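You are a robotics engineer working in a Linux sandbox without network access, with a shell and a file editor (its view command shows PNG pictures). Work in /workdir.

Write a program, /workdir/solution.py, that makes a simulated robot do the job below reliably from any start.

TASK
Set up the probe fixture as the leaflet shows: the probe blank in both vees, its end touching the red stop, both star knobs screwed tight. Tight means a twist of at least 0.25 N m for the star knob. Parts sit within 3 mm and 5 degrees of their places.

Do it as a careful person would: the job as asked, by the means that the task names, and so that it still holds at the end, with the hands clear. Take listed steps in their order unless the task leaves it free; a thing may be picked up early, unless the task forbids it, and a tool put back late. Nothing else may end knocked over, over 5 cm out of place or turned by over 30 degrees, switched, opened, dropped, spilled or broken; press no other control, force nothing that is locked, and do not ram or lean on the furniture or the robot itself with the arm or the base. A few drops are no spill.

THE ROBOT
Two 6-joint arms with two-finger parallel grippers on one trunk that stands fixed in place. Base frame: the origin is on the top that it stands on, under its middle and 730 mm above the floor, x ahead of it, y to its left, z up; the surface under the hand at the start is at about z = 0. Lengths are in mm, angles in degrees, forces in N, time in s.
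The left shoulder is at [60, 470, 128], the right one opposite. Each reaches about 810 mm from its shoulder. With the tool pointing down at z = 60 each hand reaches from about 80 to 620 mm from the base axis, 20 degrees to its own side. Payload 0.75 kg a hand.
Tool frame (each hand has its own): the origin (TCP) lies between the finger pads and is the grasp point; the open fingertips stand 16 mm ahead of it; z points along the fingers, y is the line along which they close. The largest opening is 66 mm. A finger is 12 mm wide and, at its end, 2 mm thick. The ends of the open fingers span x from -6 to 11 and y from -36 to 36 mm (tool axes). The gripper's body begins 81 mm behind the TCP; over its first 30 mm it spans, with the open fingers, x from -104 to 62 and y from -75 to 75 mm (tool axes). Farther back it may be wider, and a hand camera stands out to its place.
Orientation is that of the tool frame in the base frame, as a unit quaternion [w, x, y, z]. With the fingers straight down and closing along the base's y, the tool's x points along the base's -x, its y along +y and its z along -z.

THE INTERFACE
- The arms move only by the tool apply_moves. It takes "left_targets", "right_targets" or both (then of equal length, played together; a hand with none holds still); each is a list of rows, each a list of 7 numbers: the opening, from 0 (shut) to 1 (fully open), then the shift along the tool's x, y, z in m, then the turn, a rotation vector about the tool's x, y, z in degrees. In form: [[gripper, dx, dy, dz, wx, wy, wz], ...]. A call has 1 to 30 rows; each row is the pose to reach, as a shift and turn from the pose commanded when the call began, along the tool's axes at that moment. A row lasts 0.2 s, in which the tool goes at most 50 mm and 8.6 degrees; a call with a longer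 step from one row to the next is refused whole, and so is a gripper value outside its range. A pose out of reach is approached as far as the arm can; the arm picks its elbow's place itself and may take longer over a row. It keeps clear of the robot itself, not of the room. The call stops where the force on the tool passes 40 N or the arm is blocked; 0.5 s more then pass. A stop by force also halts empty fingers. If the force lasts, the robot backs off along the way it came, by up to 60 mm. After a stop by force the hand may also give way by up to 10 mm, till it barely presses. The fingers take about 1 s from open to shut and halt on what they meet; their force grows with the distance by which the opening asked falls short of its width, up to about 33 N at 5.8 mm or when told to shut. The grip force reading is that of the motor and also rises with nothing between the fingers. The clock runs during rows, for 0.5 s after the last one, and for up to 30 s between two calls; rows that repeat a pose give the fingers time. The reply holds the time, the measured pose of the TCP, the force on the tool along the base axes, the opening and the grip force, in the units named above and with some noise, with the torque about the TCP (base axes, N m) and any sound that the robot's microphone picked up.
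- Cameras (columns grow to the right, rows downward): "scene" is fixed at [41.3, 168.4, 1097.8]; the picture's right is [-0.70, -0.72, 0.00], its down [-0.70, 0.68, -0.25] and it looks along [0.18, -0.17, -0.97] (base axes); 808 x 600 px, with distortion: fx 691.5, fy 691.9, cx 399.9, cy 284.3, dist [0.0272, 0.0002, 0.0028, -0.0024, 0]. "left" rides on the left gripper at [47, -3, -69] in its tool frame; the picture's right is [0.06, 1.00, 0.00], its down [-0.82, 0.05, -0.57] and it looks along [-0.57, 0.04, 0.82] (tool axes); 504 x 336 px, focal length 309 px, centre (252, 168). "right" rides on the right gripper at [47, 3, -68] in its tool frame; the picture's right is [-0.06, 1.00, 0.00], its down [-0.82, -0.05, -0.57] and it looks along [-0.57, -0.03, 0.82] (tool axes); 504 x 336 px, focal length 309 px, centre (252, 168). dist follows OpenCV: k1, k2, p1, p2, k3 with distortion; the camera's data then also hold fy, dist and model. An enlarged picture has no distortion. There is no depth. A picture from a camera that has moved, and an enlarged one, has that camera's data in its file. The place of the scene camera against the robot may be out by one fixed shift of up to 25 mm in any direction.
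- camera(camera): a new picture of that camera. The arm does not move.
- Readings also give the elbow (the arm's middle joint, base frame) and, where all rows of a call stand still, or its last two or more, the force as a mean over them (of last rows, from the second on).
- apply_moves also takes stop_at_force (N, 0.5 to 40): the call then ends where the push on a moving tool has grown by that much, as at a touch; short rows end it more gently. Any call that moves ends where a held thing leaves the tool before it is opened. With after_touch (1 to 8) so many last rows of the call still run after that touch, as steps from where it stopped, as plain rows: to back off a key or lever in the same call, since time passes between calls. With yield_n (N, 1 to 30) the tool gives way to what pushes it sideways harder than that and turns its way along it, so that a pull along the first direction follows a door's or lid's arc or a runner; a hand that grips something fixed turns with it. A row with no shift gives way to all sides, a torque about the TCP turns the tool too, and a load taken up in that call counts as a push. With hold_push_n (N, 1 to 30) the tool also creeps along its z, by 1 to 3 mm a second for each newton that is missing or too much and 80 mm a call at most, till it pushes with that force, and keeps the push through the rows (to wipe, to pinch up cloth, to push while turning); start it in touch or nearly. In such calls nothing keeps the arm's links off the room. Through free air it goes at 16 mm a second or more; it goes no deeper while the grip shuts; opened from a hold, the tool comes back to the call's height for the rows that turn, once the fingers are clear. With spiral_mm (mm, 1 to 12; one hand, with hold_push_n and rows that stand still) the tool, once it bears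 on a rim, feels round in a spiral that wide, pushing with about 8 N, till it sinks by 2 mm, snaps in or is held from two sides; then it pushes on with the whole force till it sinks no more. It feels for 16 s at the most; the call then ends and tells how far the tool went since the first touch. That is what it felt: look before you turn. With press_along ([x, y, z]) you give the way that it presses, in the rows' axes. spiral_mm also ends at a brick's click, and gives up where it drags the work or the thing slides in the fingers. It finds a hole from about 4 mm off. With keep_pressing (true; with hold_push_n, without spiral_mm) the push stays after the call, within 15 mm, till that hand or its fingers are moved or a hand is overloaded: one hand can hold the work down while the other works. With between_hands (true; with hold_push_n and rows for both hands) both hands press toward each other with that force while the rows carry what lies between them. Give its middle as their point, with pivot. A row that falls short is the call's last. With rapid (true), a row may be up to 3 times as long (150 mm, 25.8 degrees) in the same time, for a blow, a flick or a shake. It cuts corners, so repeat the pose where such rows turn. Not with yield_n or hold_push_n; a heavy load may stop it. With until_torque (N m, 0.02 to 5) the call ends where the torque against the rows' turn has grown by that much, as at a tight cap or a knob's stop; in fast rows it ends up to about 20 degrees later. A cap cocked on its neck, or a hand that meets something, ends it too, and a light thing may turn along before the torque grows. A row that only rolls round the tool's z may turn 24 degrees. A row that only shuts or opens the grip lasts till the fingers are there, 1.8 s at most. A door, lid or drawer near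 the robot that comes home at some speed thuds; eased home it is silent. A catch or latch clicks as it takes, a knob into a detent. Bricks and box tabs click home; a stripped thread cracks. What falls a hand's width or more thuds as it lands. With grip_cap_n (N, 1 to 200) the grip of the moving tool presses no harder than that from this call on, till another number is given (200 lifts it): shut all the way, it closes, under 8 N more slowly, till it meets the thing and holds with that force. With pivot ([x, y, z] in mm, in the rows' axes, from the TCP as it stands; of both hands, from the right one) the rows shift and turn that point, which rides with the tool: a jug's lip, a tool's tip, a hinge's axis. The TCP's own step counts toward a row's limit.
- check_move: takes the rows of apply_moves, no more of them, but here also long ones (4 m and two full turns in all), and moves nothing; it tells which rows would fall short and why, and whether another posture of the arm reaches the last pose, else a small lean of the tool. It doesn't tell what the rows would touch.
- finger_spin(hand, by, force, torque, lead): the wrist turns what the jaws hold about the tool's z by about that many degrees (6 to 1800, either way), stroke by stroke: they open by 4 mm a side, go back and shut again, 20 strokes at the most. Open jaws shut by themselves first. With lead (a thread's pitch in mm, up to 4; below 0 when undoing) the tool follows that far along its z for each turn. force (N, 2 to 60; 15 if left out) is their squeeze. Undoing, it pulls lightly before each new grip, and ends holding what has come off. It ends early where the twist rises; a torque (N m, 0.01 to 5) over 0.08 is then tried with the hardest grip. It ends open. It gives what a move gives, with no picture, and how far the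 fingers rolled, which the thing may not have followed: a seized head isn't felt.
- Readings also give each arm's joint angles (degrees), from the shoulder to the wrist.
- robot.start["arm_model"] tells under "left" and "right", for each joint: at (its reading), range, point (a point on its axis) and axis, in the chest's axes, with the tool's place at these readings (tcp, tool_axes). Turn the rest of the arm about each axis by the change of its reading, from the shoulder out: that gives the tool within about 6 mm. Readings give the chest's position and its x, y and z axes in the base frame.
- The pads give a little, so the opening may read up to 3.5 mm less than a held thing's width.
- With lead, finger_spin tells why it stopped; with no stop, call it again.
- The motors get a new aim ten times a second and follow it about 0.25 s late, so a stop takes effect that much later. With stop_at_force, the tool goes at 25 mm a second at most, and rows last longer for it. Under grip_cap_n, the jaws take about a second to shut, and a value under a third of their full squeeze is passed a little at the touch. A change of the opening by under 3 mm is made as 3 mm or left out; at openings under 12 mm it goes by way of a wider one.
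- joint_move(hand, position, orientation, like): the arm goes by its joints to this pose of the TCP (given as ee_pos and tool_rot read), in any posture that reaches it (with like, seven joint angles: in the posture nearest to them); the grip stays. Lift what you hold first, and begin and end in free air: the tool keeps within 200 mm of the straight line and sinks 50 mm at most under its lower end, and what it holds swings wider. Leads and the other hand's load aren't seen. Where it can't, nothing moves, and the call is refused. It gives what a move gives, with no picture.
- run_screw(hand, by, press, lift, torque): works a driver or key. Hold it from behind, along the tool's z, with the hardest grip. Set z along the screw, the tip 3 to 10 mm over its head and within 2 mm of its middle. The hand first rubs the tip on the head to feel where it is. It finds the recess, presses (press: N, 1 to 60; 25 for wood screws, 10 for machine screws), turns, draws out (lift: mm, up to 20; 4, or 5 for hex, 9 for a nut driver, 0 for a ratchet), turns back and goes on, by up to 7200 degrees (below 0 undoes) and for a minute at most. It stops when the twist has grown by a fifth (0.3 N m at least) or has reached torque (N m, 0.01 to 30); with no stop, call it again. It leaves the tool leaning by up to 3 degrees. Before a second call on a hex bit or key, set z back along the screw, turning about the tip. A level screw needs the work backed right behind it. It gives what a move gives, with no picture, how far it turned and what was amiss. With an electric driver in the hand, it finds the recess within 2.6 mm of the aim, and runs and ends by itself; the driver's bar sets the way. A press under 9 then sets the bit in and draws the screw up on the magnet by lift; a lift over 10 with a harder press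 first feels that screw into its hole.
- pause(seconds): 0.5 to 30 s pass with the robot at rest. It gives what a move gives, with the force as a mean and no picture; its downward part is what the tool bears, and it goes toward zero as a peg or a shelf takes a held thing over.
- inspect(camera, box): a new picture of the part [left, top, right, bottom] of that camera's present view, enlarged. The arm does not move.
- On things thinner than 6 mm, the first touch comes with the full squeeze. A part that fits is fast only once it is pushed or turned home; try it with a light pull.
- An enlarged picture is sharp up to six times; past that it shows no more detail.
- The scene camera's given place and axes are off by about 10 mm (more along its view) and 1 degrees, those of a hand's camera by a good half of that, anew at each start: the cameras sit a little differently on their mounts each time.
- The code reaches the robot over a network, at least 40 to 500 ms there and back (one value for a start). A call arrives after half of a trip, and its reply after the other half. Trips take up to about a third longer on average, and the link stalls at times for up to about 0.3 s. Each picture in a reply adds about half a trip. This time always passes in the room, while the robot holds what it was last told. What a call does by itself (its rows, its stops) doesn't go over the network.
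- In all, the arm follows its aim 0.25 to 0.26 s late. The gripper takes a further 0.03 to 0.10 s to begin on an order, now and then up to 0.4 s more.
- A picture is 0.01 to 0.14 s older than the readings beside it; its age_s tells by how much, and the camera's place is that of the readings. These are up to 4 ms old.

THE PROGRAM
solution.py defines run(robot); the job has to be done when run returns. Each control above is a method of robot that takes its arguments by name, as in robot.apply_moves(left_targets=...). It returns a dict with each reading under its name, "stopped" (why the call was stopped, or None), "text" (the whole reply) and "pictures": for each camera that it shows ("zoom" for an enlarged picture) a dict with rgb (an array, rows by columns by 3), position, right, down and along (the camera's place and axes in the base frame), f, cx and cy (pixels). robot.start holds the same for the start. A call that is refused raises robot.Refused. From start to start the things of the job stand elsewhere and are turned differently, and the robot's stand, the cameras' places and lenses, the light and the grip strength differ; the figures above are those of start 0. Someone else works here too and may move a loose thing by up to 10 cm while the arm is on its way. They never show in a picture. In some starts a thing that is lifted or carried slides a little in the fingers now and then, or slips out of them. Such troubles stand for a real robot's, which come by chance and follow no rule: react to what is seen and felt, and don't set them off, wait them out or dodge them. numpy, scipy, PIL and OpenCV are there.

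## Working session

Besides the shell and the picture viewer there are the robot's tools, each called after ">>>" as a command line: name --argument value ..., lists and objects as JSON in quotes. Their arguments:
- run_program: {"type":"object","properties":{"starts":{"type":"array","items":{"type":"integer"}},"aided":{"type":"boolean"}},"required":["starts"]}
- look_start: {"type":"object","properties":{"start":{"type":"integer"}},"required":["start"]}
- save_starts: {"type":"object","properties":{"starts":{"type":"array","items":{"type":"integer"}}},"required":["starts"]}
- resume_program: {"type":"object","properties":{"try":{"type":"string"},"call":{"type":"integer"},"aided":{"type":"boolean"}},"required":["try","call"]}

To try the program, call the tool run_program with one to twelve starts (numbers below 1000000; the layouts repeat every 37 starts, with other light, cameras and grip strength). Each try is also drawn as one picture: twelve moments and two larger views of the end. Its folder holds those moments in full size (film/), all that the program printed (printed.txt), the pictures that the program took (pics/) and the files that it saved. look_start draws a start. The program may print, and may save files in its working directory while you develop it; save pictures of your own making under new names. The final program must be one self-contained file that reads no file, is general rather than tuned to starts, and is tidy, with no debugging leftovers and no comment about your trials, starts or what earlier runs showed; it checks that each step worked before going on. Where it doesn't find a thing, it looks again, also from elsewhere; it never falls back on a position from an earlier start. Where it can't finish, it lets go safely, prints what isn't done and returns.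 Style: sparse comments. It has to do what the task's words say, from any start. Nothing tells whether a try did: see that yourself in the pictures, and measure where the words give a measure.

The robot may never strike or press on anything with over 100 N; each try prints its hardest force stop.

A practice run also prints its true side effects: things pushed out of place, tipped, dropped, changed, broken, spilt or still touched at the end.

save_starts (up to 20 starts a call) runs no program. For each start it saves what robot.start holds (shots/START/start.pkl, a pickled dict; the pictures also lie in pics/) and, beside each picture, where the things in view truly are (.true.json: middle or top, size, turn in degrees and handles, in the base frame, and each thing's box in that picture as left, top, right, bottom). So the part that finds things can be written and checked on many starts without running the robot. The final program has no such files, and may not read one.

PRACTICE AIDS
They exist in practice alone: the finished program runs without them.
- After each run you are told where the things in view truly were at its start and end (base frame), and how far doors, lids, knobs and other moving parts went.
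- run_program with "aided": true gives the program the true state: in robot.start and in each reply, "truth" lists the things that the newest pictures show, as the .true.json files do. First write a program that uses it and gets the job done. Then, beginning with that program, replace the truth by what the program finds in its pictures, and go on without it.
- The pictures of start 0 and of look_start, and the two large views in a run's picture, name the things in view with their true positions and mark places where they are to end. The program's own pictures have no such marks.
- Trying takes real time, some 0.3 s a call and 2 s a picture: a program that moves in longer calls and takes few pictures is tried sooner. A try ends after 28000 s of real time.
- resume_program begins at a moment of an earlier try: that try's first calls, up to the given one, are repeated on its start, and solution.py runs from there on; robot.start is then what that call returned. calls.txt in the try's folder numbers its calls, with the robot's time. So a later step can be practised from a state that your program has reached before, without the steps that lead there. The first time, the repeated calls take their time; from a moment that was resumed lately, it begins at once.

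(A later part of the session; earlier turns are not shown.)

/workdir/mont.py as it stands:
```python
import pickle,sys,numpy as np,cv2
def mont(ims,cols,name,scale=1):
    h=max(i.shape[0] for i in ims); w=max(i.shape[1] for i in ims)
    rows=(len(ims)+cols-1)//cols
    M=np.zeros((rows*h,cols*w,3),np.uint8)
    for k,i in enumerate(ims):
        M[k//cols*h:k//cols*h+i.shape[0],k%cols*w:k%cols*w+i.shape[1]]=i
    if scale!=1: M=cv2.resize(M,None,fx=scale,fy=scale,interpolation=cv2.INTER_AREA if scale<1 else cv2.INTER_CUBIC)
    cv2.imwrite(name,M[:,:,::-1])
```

```bash
cd /workdir; cut -c1-420 runs/005_start7/printed.txt | grep -v -E '^(right_|chest)' | head -90; cat runs/005_start7/calls.txt; ls runs/005_start7/pics
```

```text
/workdir/runs/005_start7 ['Refused', 'start']
[{'name': 'tooling plate', 'centre': [277.0, 80.0, 37.0], 'size': [260.0, 130.0, 74.0], 'yaw': 12.0, 'tilt': 0, 'foot_top_z': [0.0, 74.0]}] 16
2.306490182876587 dict_keys(['stopped', 'text', 'time_s', 'left_ee_pos', 'left_tool_rot', 'left_ft_force', 'left_ft_torque', 'left_width', 'left_gripper_force', 'left_joint angles', 'left_elbow', 'right_ee_pos', 'right_tool_rot', 'right_ft_force', 'right_ft_torque', 'right_width', 'right_gripper_force', 'right_joint angles', 'right_elbow', "left joints allow a turn about the tool's z of", 'chest position', 'chest axe
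left_ee_pos: [395.8, 190.0, 215.7]
left_tool_rot: [-0.001, 0.001, 1.0, 0.003]
left_ft_force: [-3.4, 2.2, -2.1]
left_ft_torque: [-0.02, -0.03, 0.0]
left_width: 65.9
left_gripper_force: 0.1
left_joint angles: [39.9, 15.7, 0.0, 71.4, -0.1, 93.2, 39.7]
left_elbow: [166.1, 381.0, 401.1]
left joints allow a turn about the tool's z of: [210.0, -130.0]
1.6721062660217285 time_s: 3.8
left_ee_pos: [298.3, 138.7, 207.6]
left_tool_rot: [-0.007, 0.001, 1.0, 0.014]
left_ft_force: [3.3, -3.7, 1.5]
left_ft_torque: [0.0, 0.03, -0.01]
left_width: 65.9
left_gripper_force: 0.0
left_joint angles: [54.4, 10.7, 0.0, 80.1, -0.2, 91.0, 54.2]
left_elbow: [127.0, 377.1, 411.9]
left joints allow a turn about the tool's z of: [230.0, -120.0]
1.1351008415222168 dict_keys(['stopped', 'text', 'taken', 'truth', 'pictures']) taken 16
1.0638620853424072 1.00 times; it has an f, cx and cy of its own {'position': array([252.6, 134.5, 276.2]), 'right': array([-0.0594,  0.9978,  0.0292]), 'down': array([0.8251, 0.0327, 0.5641]), 'along': array([ 0.5619,  0.0575, -0.8252]), 'f': 308.9, 'cx': 252.0, 'cy': 168.0, 'age_s': 0.033, 'rgb': (336, 504, 3)} 16
0.9434628486633301 2.00 times; it has an f, cx and cy of its own {'position': array([252.6, 134.5, 276.2]), 'right': array([-0.0594,  0.9978,  0.0291]), 'down': array([0.8251, 0.0326, 0.5641]), 'along': array([ 0.5619,  0.0575, -0.8252]), 'f': 617.7, 'cx': 252.0, 'cy': 336.0, 'age_s': 0.016, 'rgb': (336, 504, 3)} 16
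0.939286470413208 3.36 times; it has an f, cx and cy of its own {'position': array([252.6, 134.6, 276.2]), 'right': array([-0.0594,  0.9978,  0.0291]), 'down': array([0.8251, 0.0326, 0.5641]), 'along': array([ 0.5619,  0.0575, -0.8252]), 'f': 1037.7, 'cx': 258.7, 'cy': 564.5, 'age_s': 0.045, 'rgb': (336, 504, 3)} 16
1.0394821166992188 2.24 times; it has an f, cx and cy of its own {'position': array([252.6, 134.6, 276.3]), 'right': array([-0.0594,  0.9978,  0.0291]), 'down': array([0.8251, 0.0326, 0.5641]), 'along': array([ 0.5619,  0.0575, -0.8252]), 'f': 691.8, 'cx': 312.5, 'cy': 376.3, 'age_s': 0.028, 'rgb': (336, 504, 3)} 16
4.35234808921814 time_s: 10.1
left_ee_pos: [297.4, 139.1, 208.5]
left_tool_rot: [-0.007, 0.001, 1.0, 0.014]
left_ft_force: [1.5, -2.4, -0.2]
left_mean force: [1.52, -1.92, 0.05]
left_ft_torque: [-0.01, -0.02, -0.01]
left_width: 65.9
left_gripper_force: 0.1
left_joint angles: [54.5, 10.6, 0.0, 80.2, -0.3, 91.0, 54.3]
left_elbow: [126.0, 378.0, 411.9]
{'stopped': None, 'text': 'every row is in reach', 'every row is in reach': '', 'truth': [{'name': 'tooling plate', 'centre': [277.0, 80.0, 37.0], 'size': [260.0, 130.0, 74.0], 'yaw': 12.0, 'tilt': 0, 'foot_top_z': [0.0, 74.0]}, {'name': 'dowel pin', 'centre': [276.0, 393.0, 24.0], 'size': [8.0, 8.0, 30.0], 'yaw': -7.0, 'tilt': 0, 'foot_top_z': [9.0, 39.0]}, {'name': 'dowel pin', 'centre': [267.0, 441.0, 24.0], 'size
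1.2275104522705078 time_s: 11.2
left_ee_pos: [251.8, 101.7, 149.2]
left_tool_rot: [-0.001, 0.002, 1.0, 0.004]
left_ft_force: [0.3, 0.1, 1.8]
left_ft_torque: [0.08, 0.01, -0.01]
left_width: 65.9
left_gripper_force: 0.1
left_joint angles: [62.5, 12.4, 0.0, 89.0, -0.1, 79.0, 62.4]
left_elbow: [116.8, 360.9, 408.1]
time_s: 12.8
left_ee_pos: [250.2, 100.8, 146.5]
left_tool_rot: [0.0, 0.001, 1.0, 0.004]
left_ft_force: [-0.6, 1.8, 0.5]
left_mean force: [-0.1, 0.93, 0.41]
left_ft_torque: [-0.06, -0.02, 0.02]
left_width: 7.5
left_gripper_force: 0.1
left_joint angles: [62.8, 12.5, 0.0, 89.5, -0.1, 78.5, 62.7]
left_elbow: [116.0, 361.0, 408.1]
left joints allow a turn about the tool's z of: [230.0, -110.0]
1 2.0 s apply_moves
2 3.8 s apply_moves
3 3.9 s camera
4 4.0 s inspect
5 4.2 s inspect
6 4.3 s inspect
7 4.5 s inspect
8 10.1 s pause
9 10.2 s check_move
10 11.2 s joint_move
11 12.8 s apply_moves
12 12.9 s camera
000_left.json
000_left.png
000_right.json
000_right.png
000_scene.json
000_scene.png
003_left.json
003_left.png
004_zoom.json
004_zoom.png
005_zoom.json
005_zoom.png
006_zoom.json
006_zoom.png
007_zoom.json
007_zoom.png
013_left.json
013_left.png
```

```bash
cd /workdir; cat >> mont.py <<'E'
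from PIL import Image
def L(p): return np.array(Image.open(p).convert('RGB'))
if __name__=='__main__':
    a=sys.argv[1:]; cols=int(a[0]); sc=float(a[1])
    mont([L(p) for p in a[2:]],cols,'/workdir/tmp/m.png',sc)
E
cd runs/005_start7/pics; python3 ../../../mont.py 2 1.4 003_left.png 005_zoom.png 006_zoom.png 013_left.png
```

```text
(no output)
```

View /workdir/tmp/m.png

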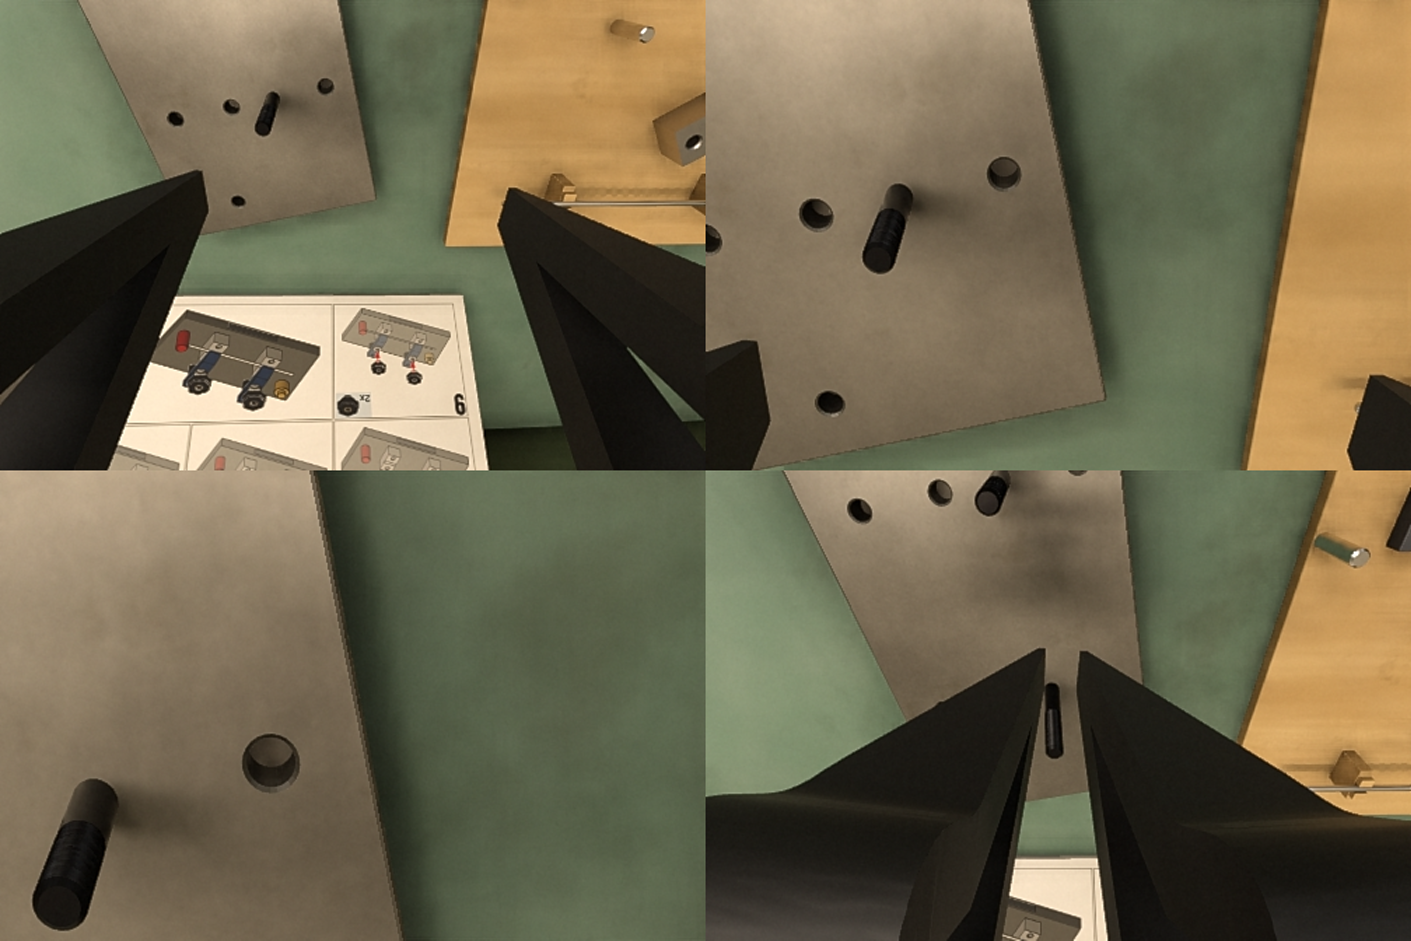

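```bash
cd /workdir; mkdir -p src; cat > src/a_base.py <<'E'
import time

import cv2
import numpy as np
from scipy import ndimage
from scipy.optimize import least_squares
from scipy.spatial.transform import Rotation

UP = np.array([0.0, 0.0, 1.0])


def unit(v):
    v = np.asarray(v, float)
    return v / np.linalg.norm(v)


def rot(v):
    """Matrix of a rotation vector in degrees."""
    return cv2.Rodrigues(np.radians(np.asarray(v, float)))[0]


def rotvec(R):
    return Rotation.from_matrix(R).as_rotvec(degrees=True)


def frame(R=None, p=(0, 0, 0)):
    T = np.eye(4)
    if R is not None:
        T[:3, :3] = R
    T[:3, 3] = p
    return T


def inv(T):
    return frame(T[:3, :3].T, -T[:3, :3].T @ T[:3, 3])


def apply(T, pts):
    return np.asarray(pts, float) @ T[:3, :3].T + T[:3, 3]


def shifted(T, d):
    return frame(T[:3, :3], T[:3, 3] + d)


def heading(deg):
    return np.array([np.cos(np.radians(deg)), np.sin(np.radians(deg)), 0.0])


def azimuth(v):
    return np.degrees(np.arctan2(v[1], v[0]))


def wrap(a):
    return (a + 180) % 360 - 180


def angle_between(a, b):
    return np.degrees(np.arccos(np.clip(unit(a) @ unit(b), -1, 1)))


def tool_axes(yaw, lean=0.0):
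    """Fingers down with the camera looking toward yaw; lean swings the fingertips that way."""
    return rot([0, 0, yaw]) @ rot([0, 180 - lean, 0])


class Chain:
    """Kinematics of one arm: waist, shoulder, elbow, forearm roll, wrist pitch, wrist roll."""

    def __init__(self, model, chest):
        keep = [0, 1, 3, 4, 5, 6]
        pts = np.array(model["point"])[keep]
        self.shoulder = pts[1] + chest
        self.upper = np.linalg.norm(pts[2] - pts[1])
        self.fore = np.linalg.norm(pts[4] - pts[2])
        self.hand = np.linalg.norm(np.array(model["tcp"]) - pts[4])
        self.range = np.array(model["range"])[keep]
        d = pts[2] - pts[1]
        self.crook = np.degrees(np.arctan2(np.hypot(d[0], d[1]), d[2])) - model["at"][1]

    def links(self, q):
        """Joint origins, joint axes and the tool frame."""
        Rw = rot([0, 0, q[0]])
        side = Rw[:, 1]
        elbow = self.shoulder + Rw @ rot([0, q[1] + self.crook, 0]) @ UP * self.upper
        Rf = Rw @ rot([0, q[1] + q[2], 0])
        wrist = elbow + Rf[:, 2] * self.fore
        Rr = Rf @ rot([0, 0, q[3]])
        Rt = Rr @ rot([0, q[4], 0]) @ rot([0, 0, q[5]])
        origins = np.array([self.shoulder, self.shoulder, elbow, wrist, wrist, wrist])
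        axes = np.array([UP, side, side, Rf[:, 2], Rr[:, 1], Rt[:, 2]])
        return origins, axes, frame(Rt, wrist + Rt[:, 2] * self.hand)

    def forward(self, q):
        return self.links(q)[2]

    def inverse(self, T):
        """Elbow-up joint angles, or None out of reach."""
        w = T[:3, 3] - T[:3, 2] * self.hand - self.shoulder
        d = np.linalg.norm(w)
        c = (d * d - self.upper ** 2 - self.fore ** 2) / (2 * self.upper * self.fore)
        if abs(c) >= 1:
            return None
        bend = np.arccos(c)
        lean = np.arctan2(np.hypot(w[0], w[1]), w[2]) - np.arctan2(self.fore * np.sin(bend), self.upper + self.fore * c)
        q0, q1, q2 = azimuth(w), np.degrees(lean) - self.crook, np.degrees(bend) + self.crook
        M = (rot([0, 0, q0]) @ rot([0, q1 + q2, 0])).T @ T[:3, :3]
        return np.array([q0, q1, q2, np.degrees(np.arctan2(M[1, 2], M[0, 2])),
                         np.degrees(np.arccos(np.clip(M[2, 2], -1, 1))), np.degrees(np.arctan2(M[2, 1], -M[2, 0]))])

    def margin(self, q):
        """Degrees to the nearest joint limit or singular posture."""
        if q is None:
            return -1.0
        return min((q - self.range[:, 0]).min(), (self.range[:, 1] - q).min(), q[2] - self.crook - 14, q[4] - 15)


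def read_pose(reply, side):
    w, x, y, z = reply[side + "_tool_rot"]
    return frame(Rotation.from_quat([x, y, z, w]).as_matrix(), reply[side + "_ee_pos"])
E
cat > src/dev.py <<'E'
import pickle as _pk
class Rec:
    def __init__(s, robot):
        s.r=robot; s.start=robot.start; s.Refused=robot.Refused; s.n=0
        s.f=open('log.pkl','wb'); s.put('start',{},robot.start)
    def put(s,name,kw,r):
        d={k:v for k,v in r.items() if k!='pictures'}
        d['pictures']={c:{a:(cv2.imencode('.png',b)[1] if a=='rgb' else b) for a,b in p.items()} for c,p in r.get('pictures',{}).items()}
        _pk.dump((s.n,name,kw,d),s.f); s.f.flush()
    def note(s,name,**kw):
        _pk.dump((s.n,'note:'+name,kw,{}),s.f); s.f.flush()
    def __getattr__(s,name):
        def call(**kw):
            s.n+=1
            r=getattr(s.r,name)(**kw); s.put(name,kw,r); return r
        return call
E
cat > logs.py <<'E'
import pickle,cv2,glob
def load(run,decode=True):
    d=sorted(glob.glob(f'/workdir/runs/{run}*'))[0]
    out=[]
    with open(d+'/log.pkl','rb') as f:
        while True:
            try: e=pickle.load(f)
            except Exception: break
            if decode:
                for p in e[3].get('pictures',{}).values(): p['rgb']=cv2.imdecode(p['rgb'],cv2.IMREAD_UNCHANGED)
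            out.append(e)
    return out
E
python3 - <<'E'
import pickle
exec(open('src/a_base.py').read())
for i in (0,5,9):
  s=pickle.load(open(f'shots/{i}/start.pkl','rb'))
  for h in ('left','right'):
    c=Chain(s['arm_model'][h],np.array([0,0,128.]))
    T=read_pose(s,h); q=c.inverse(T); print(c.shoulder,round(c.upper,2),round(c.fore,2),round(c.hand,2),round(c.crook,2),q.round(1),s[h+'_joint angles'],np.abs(c.forward(q)-T).max().round(4))
    p=s['pictures'][h]; C=frame(np.array([p['right'],p['down'],p['along']]).T,p['position']); X=inv(T)@C; print('   ',X[:3,3].round(2),rotvec(X[:3,:3]).round(2))
E
```

```text
[ 60. 470. 128.] 305.84 300.0 199.72 11.22 [-5.530e+01  3.620e+01  3.790e+01  1.000e-01  1.066e+02 -5.520e+01] [55.3, 36.3, 0.0, 37.7, 0.0, 106.9, 55.2] 0.0
    [ 46.5   -3.77 -68.17] [-28.05 -26.27  83.61]
[  60. -470.  128.] 305.93 300.03 199.71 11.22 [ 3.670e+01 -7.900e+00  7.920e+01 -1.000e-01  1.093e+02  3.640e+01] [36.7, -7.9, 0.0, 79.2, -0.1, 109.4, 36.4] 0.0
    [ 47.04   3.33 -69.55] [-26.88 -28.5   90.24]
[ 60. 470. 128.] 305.87 299.9 199.77 20.4 [ 2.930e+01 -2.500e+01  1.243e+02  1.000e-01  8.230e+01  2.930e+01] [-29.2, -15.8, 0.0, 115.1, -0.1, 82.3, -29.2] 0.0
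    [ 48.24  -3.42 -67.93] [-28.14 -26.46  83.53]
[  60. -470.  128.] 305.93 300.03 199.71 11.22 [49.5  1.9 82.8 -0.  95.9 49.4] [49.5, 1.9, 0.0, 82.7, 0.1, 95.9, 49.3] 0.0
    [ 47.41   3.24 -69.34] [-26.93 -28.45  90.21]
[ 60. 470. 128.] 305.84 299.99 199.72 11.22 [-53.6  25.9  55.3  -0.   99.6 -53.5] [53.6, 26.0, 0.0, 55.2, 0.1, 99.6, 53.5] 0.0
    [ 46.54  -1.91 -67.75] [-28.12 -26.4   83.68]
[  60. -470.  128.] 305.93 299.96 199.71 11.23 [13.1  2.4 83.3 -0.1 94.9 13. ] [13.1, 2.3, 0.0, 83.4, 0.0, 94.9, 12.9] 0.0
    [ 47.29   2.51 -69.54] [-26.97 -28.5   90.31]
```

```bash
cd /workdir; python3 - <<'E'
s=open('src/a_base.py').read()
s=s.replace("""        d = pts[2] - pts[1]
        self.crook = np.degrees(np.arctan2(np.hypot(d[0], d[1]), d[2])) - model["at"][1]
""","""        d, out = pts[2] - pts[1], heading(azimuth(pts[4] - pts[1]))
        self.crook = np.degrees(np.arctan2(d @ out, d[2])) - model["at"][1]
""")
open('src/a_base.py','w').write(s)
E
cat > src/x_simplearm.py <<'E'
class SArm:
    def __init__(s, robot, side):
        s.robot=robot; s.side=side
        s.chain=Chain(robot.start['arm_model'][side],np.array([0,0,128.]))
        s.last=robot.start; s.cmd=read_pose(robot.start,side); s.cmd[:3,:3]=tool_axes(0); s.grip=1.0
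    def read(s): return read_pose(s.last,s.side)
    def send(s,poses,**kw):
        for k in range(0,len(poses),30):
            rows=[]
            for T in poses[k:k+30]:
                D=inv(s.cmd)@T; rows.append([s.grip,*(D[:3,3]/1000).tolist(),*rotvec(D[:3,:3]).tolist()])
            s.last=s.robot.apply_moves(**{s.side+'_targets':rows},**kw); s.cmd=poses[k:k+30][-1].copy()
            s.robot.note('cmd',side=s.side,T=s.cmd)
            if s.last['stopped']: print('stopped',s.last['stopped']); return s.last
        return s.last
    def goto(s,T):
        q0,q1=s.chain.inverse(s.cmd),s.chain.inverse(T)
        n=1
        while True:
            P=[s.cmd]+[s.chain.forward(q0+(q1-q0)*(k+1)/n) for k in range(n)]
            D=[inv(a)@b for a,b in zip(P,P[1:])]
            if all(np.linalg.norm(d[:3,3])<48 and np.linalg.norm(rotvec(d[:3,:3]))<8.4 for d in D): break
            n+=1
        return s.send(P[1:])
E
cat > src/x_exp1.py <<'E'
def run(robot):
    robot=Rec(robot)
    A={h:SArm(robot,h) for h in ('left','right')}
    plate=[t for t in robot.start['truth'] if t['name']=='tooling plate'][0]
    c=np.array(plate['centre']); c[2]=20
    park={'left':frame(tool_axes(0),[300,470,230]),'right':frame(tool_axes(0),[300,-470,230])}
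    for h in A: A[h].goto(park[h])
    rng=np.random.default_rng(1)
    for h,a in A.items():
        az=azimuth(c-a.chain.shoulder); n=0
        P=[]
        for k in range(3000):
            R=rot([0,0,az])@rot([rng.normal()*8,-rng.uniform(-25,35)*(rng.random()<.6),0])@tool_axes(rng.uniform(-160,160))
            view=R@unit([-0.57+0.25,0,0.82+.1])
            cam=c+rng.normal(size=3)*[15,15,0]-view*rng.uniform(190,300)
            T=frame(R,cam-R@[47,0,-69]); q=a.chain.inverse(T)
            if a.chain.margin(q)>3 and T[2,3]>115 and T[0,3]<430 and T[0,3]>140: P.append((q[5],T))
            if len(P)==22: break
        P.sort(key=lambda x:x[0])
        for _,T in P:
            a.goto(T); robot.pause(seconds=0.5); robot.camera(camera=h)
        a.goto(frame(tool_axes(az),[280,np.sign(a.chain.shoulder[1])*120,150]))
        for d in ([1,0,0],[-1,0,0],[0,1,0],[0,-1,0],[0,0,-1],[0,0,1]):
            for k in range(5):
                a.send([shifted(a.cmd,np.array(d)*1.5)])
        a.goto(park[h])
E
cat src/a_base.py src/dev.py src/x_simplearm.py src/x_exp1.py > solution.py
```

```text
(no output)
```

>>> run_program --starts '[3,7,20,34]' --aided true

```text
start 3: the program ran to its end; ended at 176 s after 198 calls; force stops 0; side effects: none; picture: runs/006_start3/film.png
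truly, at the start (base frame, mm): tooling plate middle [277.0, -2.0, 37.0], turned -21.0 degrees; dowel pin middle [340.0, 399.0, 24.0], turned -128.0 degrees; dowel pin middle [183.0, 438.0, 4.0], turned 88.0 degrees; dowel pin middle [320.0, 223.0, 24.0], turned -87.0 degrees; dowel pin middle [337.0, 273.0, 24.0], turned 122.0 degrees; dowelled vee block middle [426.0, 398.0, 20.0], turned 166.0 degrees; heel post middle [413.0, -186.0, 31.0], turned -71.0 degrees; strap clamp middle [333.0, -174.0, 15.0], turned -112.0 degrees; thick washer middle [294.0, -361.0, 19.0], turned -89.0 degrees; dowelled vee block middle [418.0, 189.0, 18.0], turned -171.0 degrees; heel post middle [402.0, -244.0, 31.0], turned -37.0 degrees; strap clamp middle [254.0, -277.0, 15.0], turned -79.0 degrees; thick washer middle [295.0, -401.0, 19.0], turned -89.0 degrees; end stop middle [484.0, -119.0, 10.0], turned 178.0 degrees; height setter middle [476.0, -406.0, 26.0], turned 32.0 degrees; probe blank middle [460.0, 320.0, 31.0], turned -92.0 degrees
truly, at the end (base frame, mm): tooling plate middle [277.0, -2.0, 37.0], turned -21.0 degrees; dowel pin middle [340.0, 399.0, 24.0], turned -128.0 degrees; dowel pin middle [183.0, 438.0, 4.0], turned 88.0 degrees; dowel pin middle [320.0, 223.0, 24.0], turned -87.0 degrees; dowel pin middle [337.0, 273.0, 24.0], turned 122.0 degrees; dowelled vee block middle [426.0, 398.0, 20.0], turned 166.0 degrees; heel post middle [413.0, -186.0, 31.0], turned -71.0 degrees; strap clamp middle [333.0, -174.0, 15.0], turned -112.0 degrees; thick washer middle [294.0, -361.0, 19.0], turned -89.0 degrees; dowelled vee block middle [418.0, 189.0, 18.0], turned -171.0 degrees; heel post middle [402.0, -244.0, 31.0], turned -37.0 degrees; strap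 clamp middle [254.0, -277.0, 15.0], turned -79.0 degrees; thick washer middle [295.0, -401.0, 19.0], turned -89.0 degrees; end stop middle [484.0, -119.0, 10.0], turned 178.0 degrees; height setter middle [476.0, -406.0, 26.0], turned 32.0 degrees; probe blank middle [460.0, 320.0, 31.0], turned -92.0 degrees

start 7: the program ran to its end; ended at 184 s after 198 calls; force stops 0; side effects: none; picture: runs/006_start7/film.png
truly, at the start (base frame, mm): tooling plate middle [277.0, 80.0, 37.0], turned 12.0 degrees; dowel pin middle [276.0, 393.0, 24.0], turned -7.0 degrees; dowel pin middle [267.0, 441.0, 24.0], turned 171.0 degrees; dowel pin middle [284.0, 306.0, 24.0], turned 45.0 degrees; dowel pin middle [249.0, 233.0, 24.0], turned 119.0 degrees; dowelled vee block middle [308.0, 466.0, 20.0], turned 18.0 degrees; heel post middle [387.0, -150.0, 31.0], turned -58.0 degrees; strap clamp middle [271.0, -141.0, 15.0], turned -127.0 degrees; thick washer middle [237.0, -315.0, 19.0], turned -90.0 degrees; dowelled vee block middle [336.0, 381.0, 20.0], turned 34.0 degrees; heel post middle [444.0, -293.0, 31.0], turned 159.0 degrees; strap clamp middle [286.0, -220.0, 15.0], turned -90.0 degrees; thick washer middle [237.0, -355.0, 19.0], turned -90.0 degrees; end stop middle [452.0, -135.0, 22.0], turned -26.0 degrees; height setter middle [452.0, -253.0, 17.0], turned 45.0 degrees; probe blank middle [389.0, 352.0, 31.0], turned -90.0 degrees
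truly, at the end (base frame, mm): tooling plate middle [277.0, 80.0, 37.0], turned 12.0 degrees; dowel pin middle [276.0, 393.0, 24.0], turned -7.0 degrees; dowel pin middle [267.0, 441.0, 24.0], turned 171.0 degrees; dowel pin middle [284.0, 306.0, 24.0], turned 45.0 degrees; dowel pin middle [249.0, 233.0, 24.0], turned 119.0 degrees; dowelled vee block middle [308.0, 466.0, 20.0], turned 18.0 degrees; heel post middle [387.0, -150.0, 31.0], turned -58.0 degrees; strap clamp middle [271.0, -141.0, 15.0], turned -127.0 degrees; thick washer middle [237.0, -315.0, 19.0], turned -90.0 degrees; dowelled vee block middle [336.0, 381.0, 20.0], turned 34.0 degrees; heel post middle [444.0, -293.0, 31.0], turned 159.0 degrees; strap clamp middle [286.0, -220.0, 15.0], turned -90.0 degrees; thick washer middle [237.0, -355.0, 19.0], turned -90.0 degrees; end stop middle [452.0, -135.0, 22.0], turned -26.0 degrees; height setter middle [452.0, -253.0, 17.0], turned 45.0 degrees; probe blank middle [389.0, 352.0, 31.0], turned -90.0 degrees

start 20: the program ran to its end; ended at 226 s after 198 calls; force stops 0; side effects: none; picture: runs/006_start20/film.png
truly, at the start (base frame, mm): tooling plate middle [301.0, 17.0, 37.0], turned 38.0 degrees; dowel pin middle [327.0, 175.0, 4.0], turned -176.0 degrees; dowel pin middle [307.0, 217.0, 24.0], turned 132.0 degrees; dowelled vee block middle [394.0, 378.0, 20.0], turned -138.0 degrees; heel post middle [468.0, -192.0, 31.0], turned 147.0 degrees; strap clamp middle [262.0, -171.0, 13.0], turned -152.0 degrees; thick washer middle [287.0, -365.0, 19.0], turned -90.0 degrees; dowelled vee block middle [403.0, 250.0, 20.0], turned -89.0 degrees; heel post middle [423.0, -334.0, 31.0], turned -164.0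 degrees; strap clamp middle [278.0, -267.0, 15.0], turned -107.0 degrees; thick washer middle [287.0, -405.0, 19.0], turned -90.0 degrees; end stop middle [501.0, -260.0, 22.0], turned 44.0 degrees; height setter middle [433.0, -429.0, 26.0], turned -63.0 degrees; probe blank middle [445.0, 315.0, 31.0], turned -90.0 degrees; star knob middle [513.0, -330.0, 15.0], turned 99.0 degrees; star knob middle [340.0, -336.0, 22.0], turned -48.0 degrees
truly, at the end (base frame, mm): tooling plate middle [301.0, 17.0, 37.0], turned 38.0 degrees; dowel pin middle [226.0, 433.0, 15.0], turned 164.0 degrees; dowel pin middle [276.0, 432.0, 24.0], turned -76.0 degrees; dowel pin middle [327.0, 175.0, 4.0], turned -176.0 degrees; dowel pin middle [307.0, 217.0, 24.0], turned 132.0 degrees; dowelled vee block middle [394.0, 378.0, 20.0], turned -138.0 degrees; heel post middle [468.0, -192.0, 31.0], turned 147.0 degrees; strap clamp middle [262.0, -171.0, 13.0], turned -152.0 degrees; thick washer middle [287.0, -365.0, 19.0], turned -90.0 degrees; dowelled vee block middle [403.0, 250.0, 20.0], turned -89.0 degrees; heel post middle [423.0, -334.0, 31.0], turned -164.0 degrees; strap clamp middle [278.0, -267.0, 15.0], turned -107.0 degrees; thick washer middle [287.0, -405.0, 19.0], turned -90.0 degrees; end stop middle [501.0, -260.0, 22.0], turned 44.0 degrees; height setter middle [433.0, -429.0, 26.0], turned -63.0 degrees; probe blank middle [445.0, 315.0, 31.0], turned -90.0 degrees

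start 34: the program ran to its end; ended at 223 s after 198 calls; force stops 0; side effects: none; picture: runs/006_start34/film.png
truly, at the start (base frame, mm): tooling plate middle [329.0, -4.0, 37.0], turned 177.0 degrees; dowel pin middle [316.0, 412.0, 24.0], turned -50.0 degrees; dowel pin middle [264.0, 445.0, 24.0], turned -136.0 degrees; dowel pin middle [297.0, 250.0, 24.0], turned 154.0 degrees; dowel pin middle [295.0, 290.0, 24.0], turned -90.0 degrees; dowelled vee block middle [389.0, 458.0, 20.0], turned -102.0 degrees; heel post middle [475.0, -125.0, 22.0], turned -166.0 degrees; strap clamp middle [332.0, -163.0, 15.0], turned -91.0 degrees; thick washer middle [280.0, -312.0, 19.0], turned -91.0 degrees; dowelled vee block middle [350.0, 236.0, 19.0], turned -7.0 degrees; heel post middle [348.0, -375.0, 31.0], turned 152.0 degrees; strap clamp middle [224.0, -233.0, 11.0], turned -1.0 degrees; thick washer middle [280.0, -352.0, 19.0], turned -91.0 degrees; end stop middle [427.0, -201.0, 31.0], turned 135.0 degrees; height setter middle [569.0, -371.0, 12.0], turned 100.0 degrees; probe blank middle [445.0, 365.0, 31.0], turned -90.0 degrees
truly, at the end (base frame, mm): tooling plate middle [329.0, -4.0, 37.0], turned 177.0 degrees; dowel pin middle [316.0, 412.0, 24.0], turned -50.0 degrees; dowel pin middle [264.0, 445.0, 24.0], turned -136.0 degrees; dowel pin middle [297.0, 250.0, 24.0], turned 154.0 degrees; dowel pin middle [295.0, 290.0, 24.0], turned -90.0 degrees; dowelled vee block middle [389.0, 458.0, 20.0], turned -102.0 degrees; heel post middle [475.0, -125.0, 22.0], turned -166.0 degrees; strap clamp middle [332.0, -163.0, 15.0], turned -91.0 degrees; thick washer middle [280.0, -312.0, 19.0], turned -91.0 degrees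; dowelled vee block middle [350.0, 236.0, 19.0], turned -7.0 degrees; heel post middle [348.0, -375.0, 31.0], turned 152.0 degrees; strap clamp middle [224.0, -233.0, 11.0], turned -1.0 degrees; thick washer middle [280.0, -352.0, 19.0], turned -91.0 degrees; end stop middle [427.0, -201.0, 31.0], turned 135.0 degrees; height setter middle [569.0, -371.0, 12.0], turned 100.0 degrees; probe blank middle [445.0, 365.0, 31.0], turned -90.0 degrees
```

```bash
cd /workdir; ls -l --time-style=full-iso runs/*/solution.py runs/*/calls.txt | tail -8
```

```text
-rw-r--r-- 1 agent agent 4070 1970-01-01 00:00:00.000000000 +0000 runs/006_start20/calls.txt
-rw-r--r-- 1 agent agent 7060 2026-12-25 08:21:59.715401348 +0000 runs/006_start20/solution.py
-rw-r--r-- 1 agent agent 4051 1970-01-01 00:00:00.000000000 +0000 runs/006_start3/calls.txt
-rw-r--r-- 1 agent agent 7060 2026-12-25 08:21:57.800824288 +0000 runs/006_start3/solution.py
-rw-r--r-- 1 agent agent 4071 1970-01-01 00:00:00.000000000 +0000 runs/006_start34/calls.txt
-rw-r--r-- 1 agent agent 7060 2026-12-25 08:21:59.661246805 +0000 runs/006_start34/solution.py
-rw-r--r-- 1 agent agent 4052 1970-01-01 00:00:00.000000000 +0000 runs/006_start7/calls.txt
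-rw-r--r-- 1 agent agent 7060 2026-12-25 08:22:00.274255068 +0000 runs/006_start7/solution.py
```

```bash
cd /workdir; python3 - <<'E'
exec(open('src/a_base.py').read())
from logs import load
from mont import mont
np.set_printoptions(suppress=True,linewidth=200,precision=1)
Lg=load('006_start7')
ch={h:Chain(Lg[0][3]['arm_model'][h],np.array([0,0,128.])) for h in ('left','right')}
ims=[];k=0
for i,(n,name,kw,r) in enumerate(Lg):
    if name=='note:cmd' and kw['side']=='left':
        rr=Lg[i-1][3]; T=read_pose(rr,'left'); k+=1
        dq=ch['left'].inverse(T)-ch['left'].inverse(kw['T'])
        s=''
        if Lg[i+1][1]=='pause': s=str(np.array(Lg[i+1][3]['left_ee_pos'])-T[:3,3])
        if k<10 or k>26: print(n,kw['T'][:3,3],T[:3,3]-kw['T'][:3,3],np.array2string(dq,precision=2),rr['left_ft_force'],s)
    if name=='camera': ims.append(list(r['pictures'].values())[0]['rgb'])
mont(ims[::3][:12],4,'tmp/m.png',0.8)
E
```

```text
1 [300. 470. 230.] [ 5.  -0.3 -1.8] [-0.16  1.26 -0.67  0.11 -0.12 -0.05] [2.3, 1.5, 1.2] 
3 [277.5  58.4 155.6] [ 0.   4.5 -1.6] [ 0.21  0.12  0.05 -0.01  1.1   0.66] [-1.5, 2.6, -1.0] [ 0.6 -2.9 -0.3]
6 [239.2 127.1 161.6] [-0.4 -1.1 -7.4] [-0.63  1.56 -0.77  1.32  1.36 -1.4 ] [1.4, -2.5, -0.2] [-0.9  1.5 -0.7]
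9 [297.5  40.7 188.9] [-0.8 -0.  -2.7] [-0.29  0.13  0.28  0.54 -0.09 -0.29] [-2.8, 5.3, -1.0] [-0.2 -0.4  0.3]
12 [229.9 108.9 158.5] [ 1.1  0.8 -8.2] [ 0.02  1.47 -0.49  0.28  1.03 -0.56] [1.3, -2.7, 0.5] [-0.4  0.7 -0.8]
15 [209.1  52.5 222. ] [ 0.4  3.9 -2.3] [-0.01 -0.26  0.84  0.5   0.15 -0.1 ] [-0.7, 4.4, -1.6] [-0.2 -0.7  0.4]
18 [215.6 131.8 149.5] [-0.4 -1.1 -5.5] [-0.36  1.26 -0.78  1.18  1.14 -0.87] [1.4, -2.3, -0.3] [ 0.7  1.6 -0.6]
21 [269.2  97.1 146.4] [-4.   2.  -1.3] [-0.58 -0.5   0.83  0.65 -0.18 -0.91] [-1.8, 3.1, -1.2] [ 1.1 -0.4 -0.2]
24 [234.7  99.3 194.6] [  0.9   0.3 -14.7] [ 0.05  1.89  0.18  0.2   0.3  -0.58] [-0.1, 0.2, -1.7] [-0.1 -0.1  1.1]
72 [284.5 120.  150. ] [ -1.7   0.5 -11.8] [-0.37  1.47  0.23  0.45  0.2  -0.45] [0.0, -0.4, -0.7] 
73 [286. 120. 150.] [ -2.3   0.6 -11.5] [-0.41  1.28  0.44  0.4   0.03 -0.48] [-0.8, 1.3, -2.6] 
74 [287.5 120.  150. ] [ -2.1   1.3 -10.8] [-0.34  1.16  0.48  0.41  0.11 -0.41] [-0.7, 0.8, -1.7] 
75 [286. 120. 150.] [ -0.5   1.2 -10.6] [-0.16  1.33  0.19  0.41  0.22 -0.23] [-0.8, 1.6, -1.0] 
76 [284.5 120.  150. ] [  1.    1.1 -10.4] [ 0.01  1.49 -0.07  0.41  0.33 -0.06] [1.3, -0.7, -0.1] 
77 [283. 120. 150.] [  1.4   0.4 -10.3] [-0.02  1.57 -0.2   0.46  0.28 -0.  ] [1.3, -1.9, 0.3] 
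78 [281.5 120.  150. ] [  1.8  -0.1 -10.1] [-0.01  1.68 -0.4   0.45  0.36  0.01] [2.3, -2.9, -0.6] 
79 [280. 120. 150.] [  1.6  -0.1 -10.8] [-0.01  1.75 -0.37  0.39  0.36  0.09] [2.8, -4.6, 0.7] 
80 [280.  121.5 150. ] [  0.5  -0.3 -11.2] [-0.17  1.8  -0.34  0.44  0.44 -0.09] [3.4, -3.5, -0.4] 
81 [280. 123. 150.] [ -0.2  -0.3 -10. ] [-0.26  1.68 -0.39  0.44  0.62 -0.18] [2.4, -4.7, 0.7] 
82 [280.  124.5 150. ] [ -0.5  -0.5 -10.4] [-0.31  1.69 -0.33  0.44  0.54 -0.38] [2.2, -3.6, 0.5] 
83 [280. 126. 150.] [ -0.6  -0.8 -11.3] [-0.34  1.77 -0.26  0.45  0.39 -0.42] [2.2, -3.2, 0.1] 
84 [280.  127.5 150. ] [ -0.4  -1.1 -11.2] [-0.35  1.83 -0.36  0.45  0.43 -0.43] [2.2, -4.0, -0.4] 
85 [280. 126. 150.] [ -0.4   0.5 -11.2] [-0.23  1.58 -0.01  0.45  0.33 -0.31] [2.1, -2.8, 0.8] 
86 [280.  124.5 150. ] [ -0.4   2.  -11.1] [-0.11  1.34  0.3   0.45  0.25 -0.19] [-0.1, -0.3, -0.4] 
87 [280. 123. 150.] [ -0.3   3.2 -10.5] [ 0.01  1.04  0.61  0.4   0.1  -0.06] [-0.3, 1.5, -1.0] 
88 [280.  121.5 150. ] [ 0.6  2.9 -8.3] [ 0.07  0.84  0.44  0.45  0.1  -0.01] [-0.9, 1.3, -1.6] 
89 [280. 120. 150.] [ 0.2  2.7 -6.6] [0.01 0.6  0.46 0.45 0.08 0.03] [-0.6, 1.7, -1.6] 
90 [280.  120.  148.5] [ 0.1  2.4 -4.9] [-0.03  0.57  0.17  0.45  0.4  -0.  ] [-0.1, 1.0, -1.6] 
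91 [280. 120. 147.] [ 0.1  2.2 -3.3] [-0.04  0.53 -0.1   0.45  0.7  -0.02] [0.4, -0.2, 0.4] 
92 [280.  120.  145.5] [ 0.7  1.2 -2.1] [-0.05  0.37 -0.11  0.46  0.36 -0.13] [0.3, -1.4, 2.0] 
93 [280. 120. 144.] [ 0.5  1.6 -1.6] [-0.04  0.27 -0.06  0.46  0.42 -0.12] [0.6, -1.5, 1.3] 
94 [280.  120.  142.5] [ 0.8  0.9 -0.8] [-0.06  0.37 -0.37  0.46  0.62 -0.14] [0.5, -1.1, 1.6] 
95 [280. 120. 144.] [ 0.7  1.  -2.5] [-0.06  0.42 -0.1   0.46  0.3  -0.15] [0.8, -0.9, 0.2] 
96 [280.  120.  145.5] [ 0.4  1.3 -4. ] [-0.08  0.41  0.21  0.46  0.   -0.16] [-0.3, -0.2, -0.4] 
97 [280. 120. 147.] [ 0.1  2.3 -5.6] [-0.04  0.45  0.47  0.46 -0.04 -0.12] [-0.5, 1.5, -0.6] 
98 [280.  120.  148.5] [-0.4  2.6 -6.4] [-0.1   0.48  0.58  0.51 -0.03 -0.09] [-1.0, 2.2, -1.0] 
99 [280. 120. 150.] [-0.4  2.3 -6.8] [-0.12  0.54  0.57  0.51 -0.08 -0.11] [-1.7, 2.0, -2.0] 
100 [300. 470. 230.] [ 3.9 -0.2 -0.4] [-0.23  1.2  -0.89  0.23  0.38  0.23] [2.8, 0.0, 1.5] 
```

View /workdir/tmp/m.png

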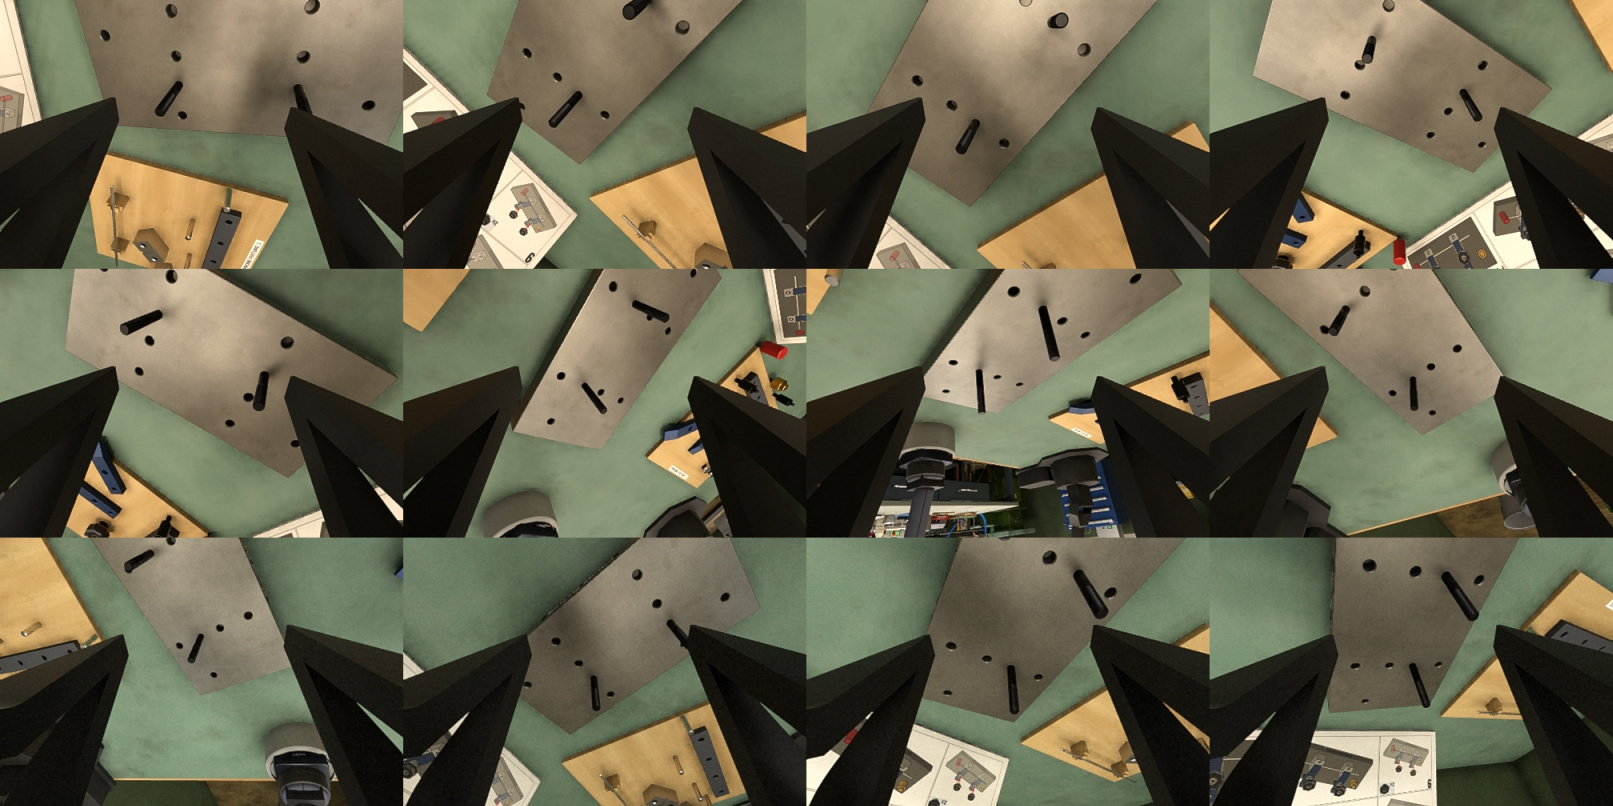

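```bash
cd /workdir; cat > common.py <<'E'
exec(open('/workdir/src/a_base.py').read())
from logs import load
from mont import mont,L
import pickle,json
np.set_printoptions(suppress=True,linewidth=200,precision=2)
def camT(p):
    R=np.array([p['right'],p['down'],p['along']]).T; u,_,v=np.linalg.svd(R); return frame(u@v,p['position'])
def proj(p,T,X):
    c=apply(inv(T),X); return np.stack([p['f']*c[...,0]/c[...,2]+p['cx'],p['f']*c[...,1]/c[...,2]+p['cy']],-1)
def ortho(p,T,P,w,h,z,s):
    gx,gy=np.meshgrid(np.arange(-w,w,s),np.arange(h,-h,-s))
    X=apply(P,np.stack([gx,gy,np.full_like(gx,z)],-1)); c=apply(inv(T),X)
    x,y=c[...,0]/c[...,2],c[...,1]/c[...,2]
    if 'dist' in p:
        k1,k2,p1,p2,k3=p['dist']; r2=x*x+y*y; m=1+k1*r2+k2*r2*r2
        x,y=x*m+2*p1*x*y+p2*(r2+2*x*x),y*m+p1*(r2+2*y*y)+2*p2*x*y
    return cv2.remap(p['rgb'],(p['f']*x+p['cx']).astype('f4'),(p.get('fy',p['f'])*y+p['cy']).astype('f4'),cv2.INTER_CUBIC)
E
python3 - <<'E'
from common import *
ims=[]
for i,c,y in ((7,(277,80),12),(5,(319,127),-3),(9,(265,120),165),(2,(331,75),-115)):
    s=pickle.load(open(f'shots/{i}/start.pkl','rb')); p=s['pictures']['scene']
    ims.append(ortho(p,camT(p),frame(rot([0,0,y]),[*c,0]),170,100,20,0.5))
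mont(ims,2,'tmp/m.png')
E
```

```text
(no output)
```

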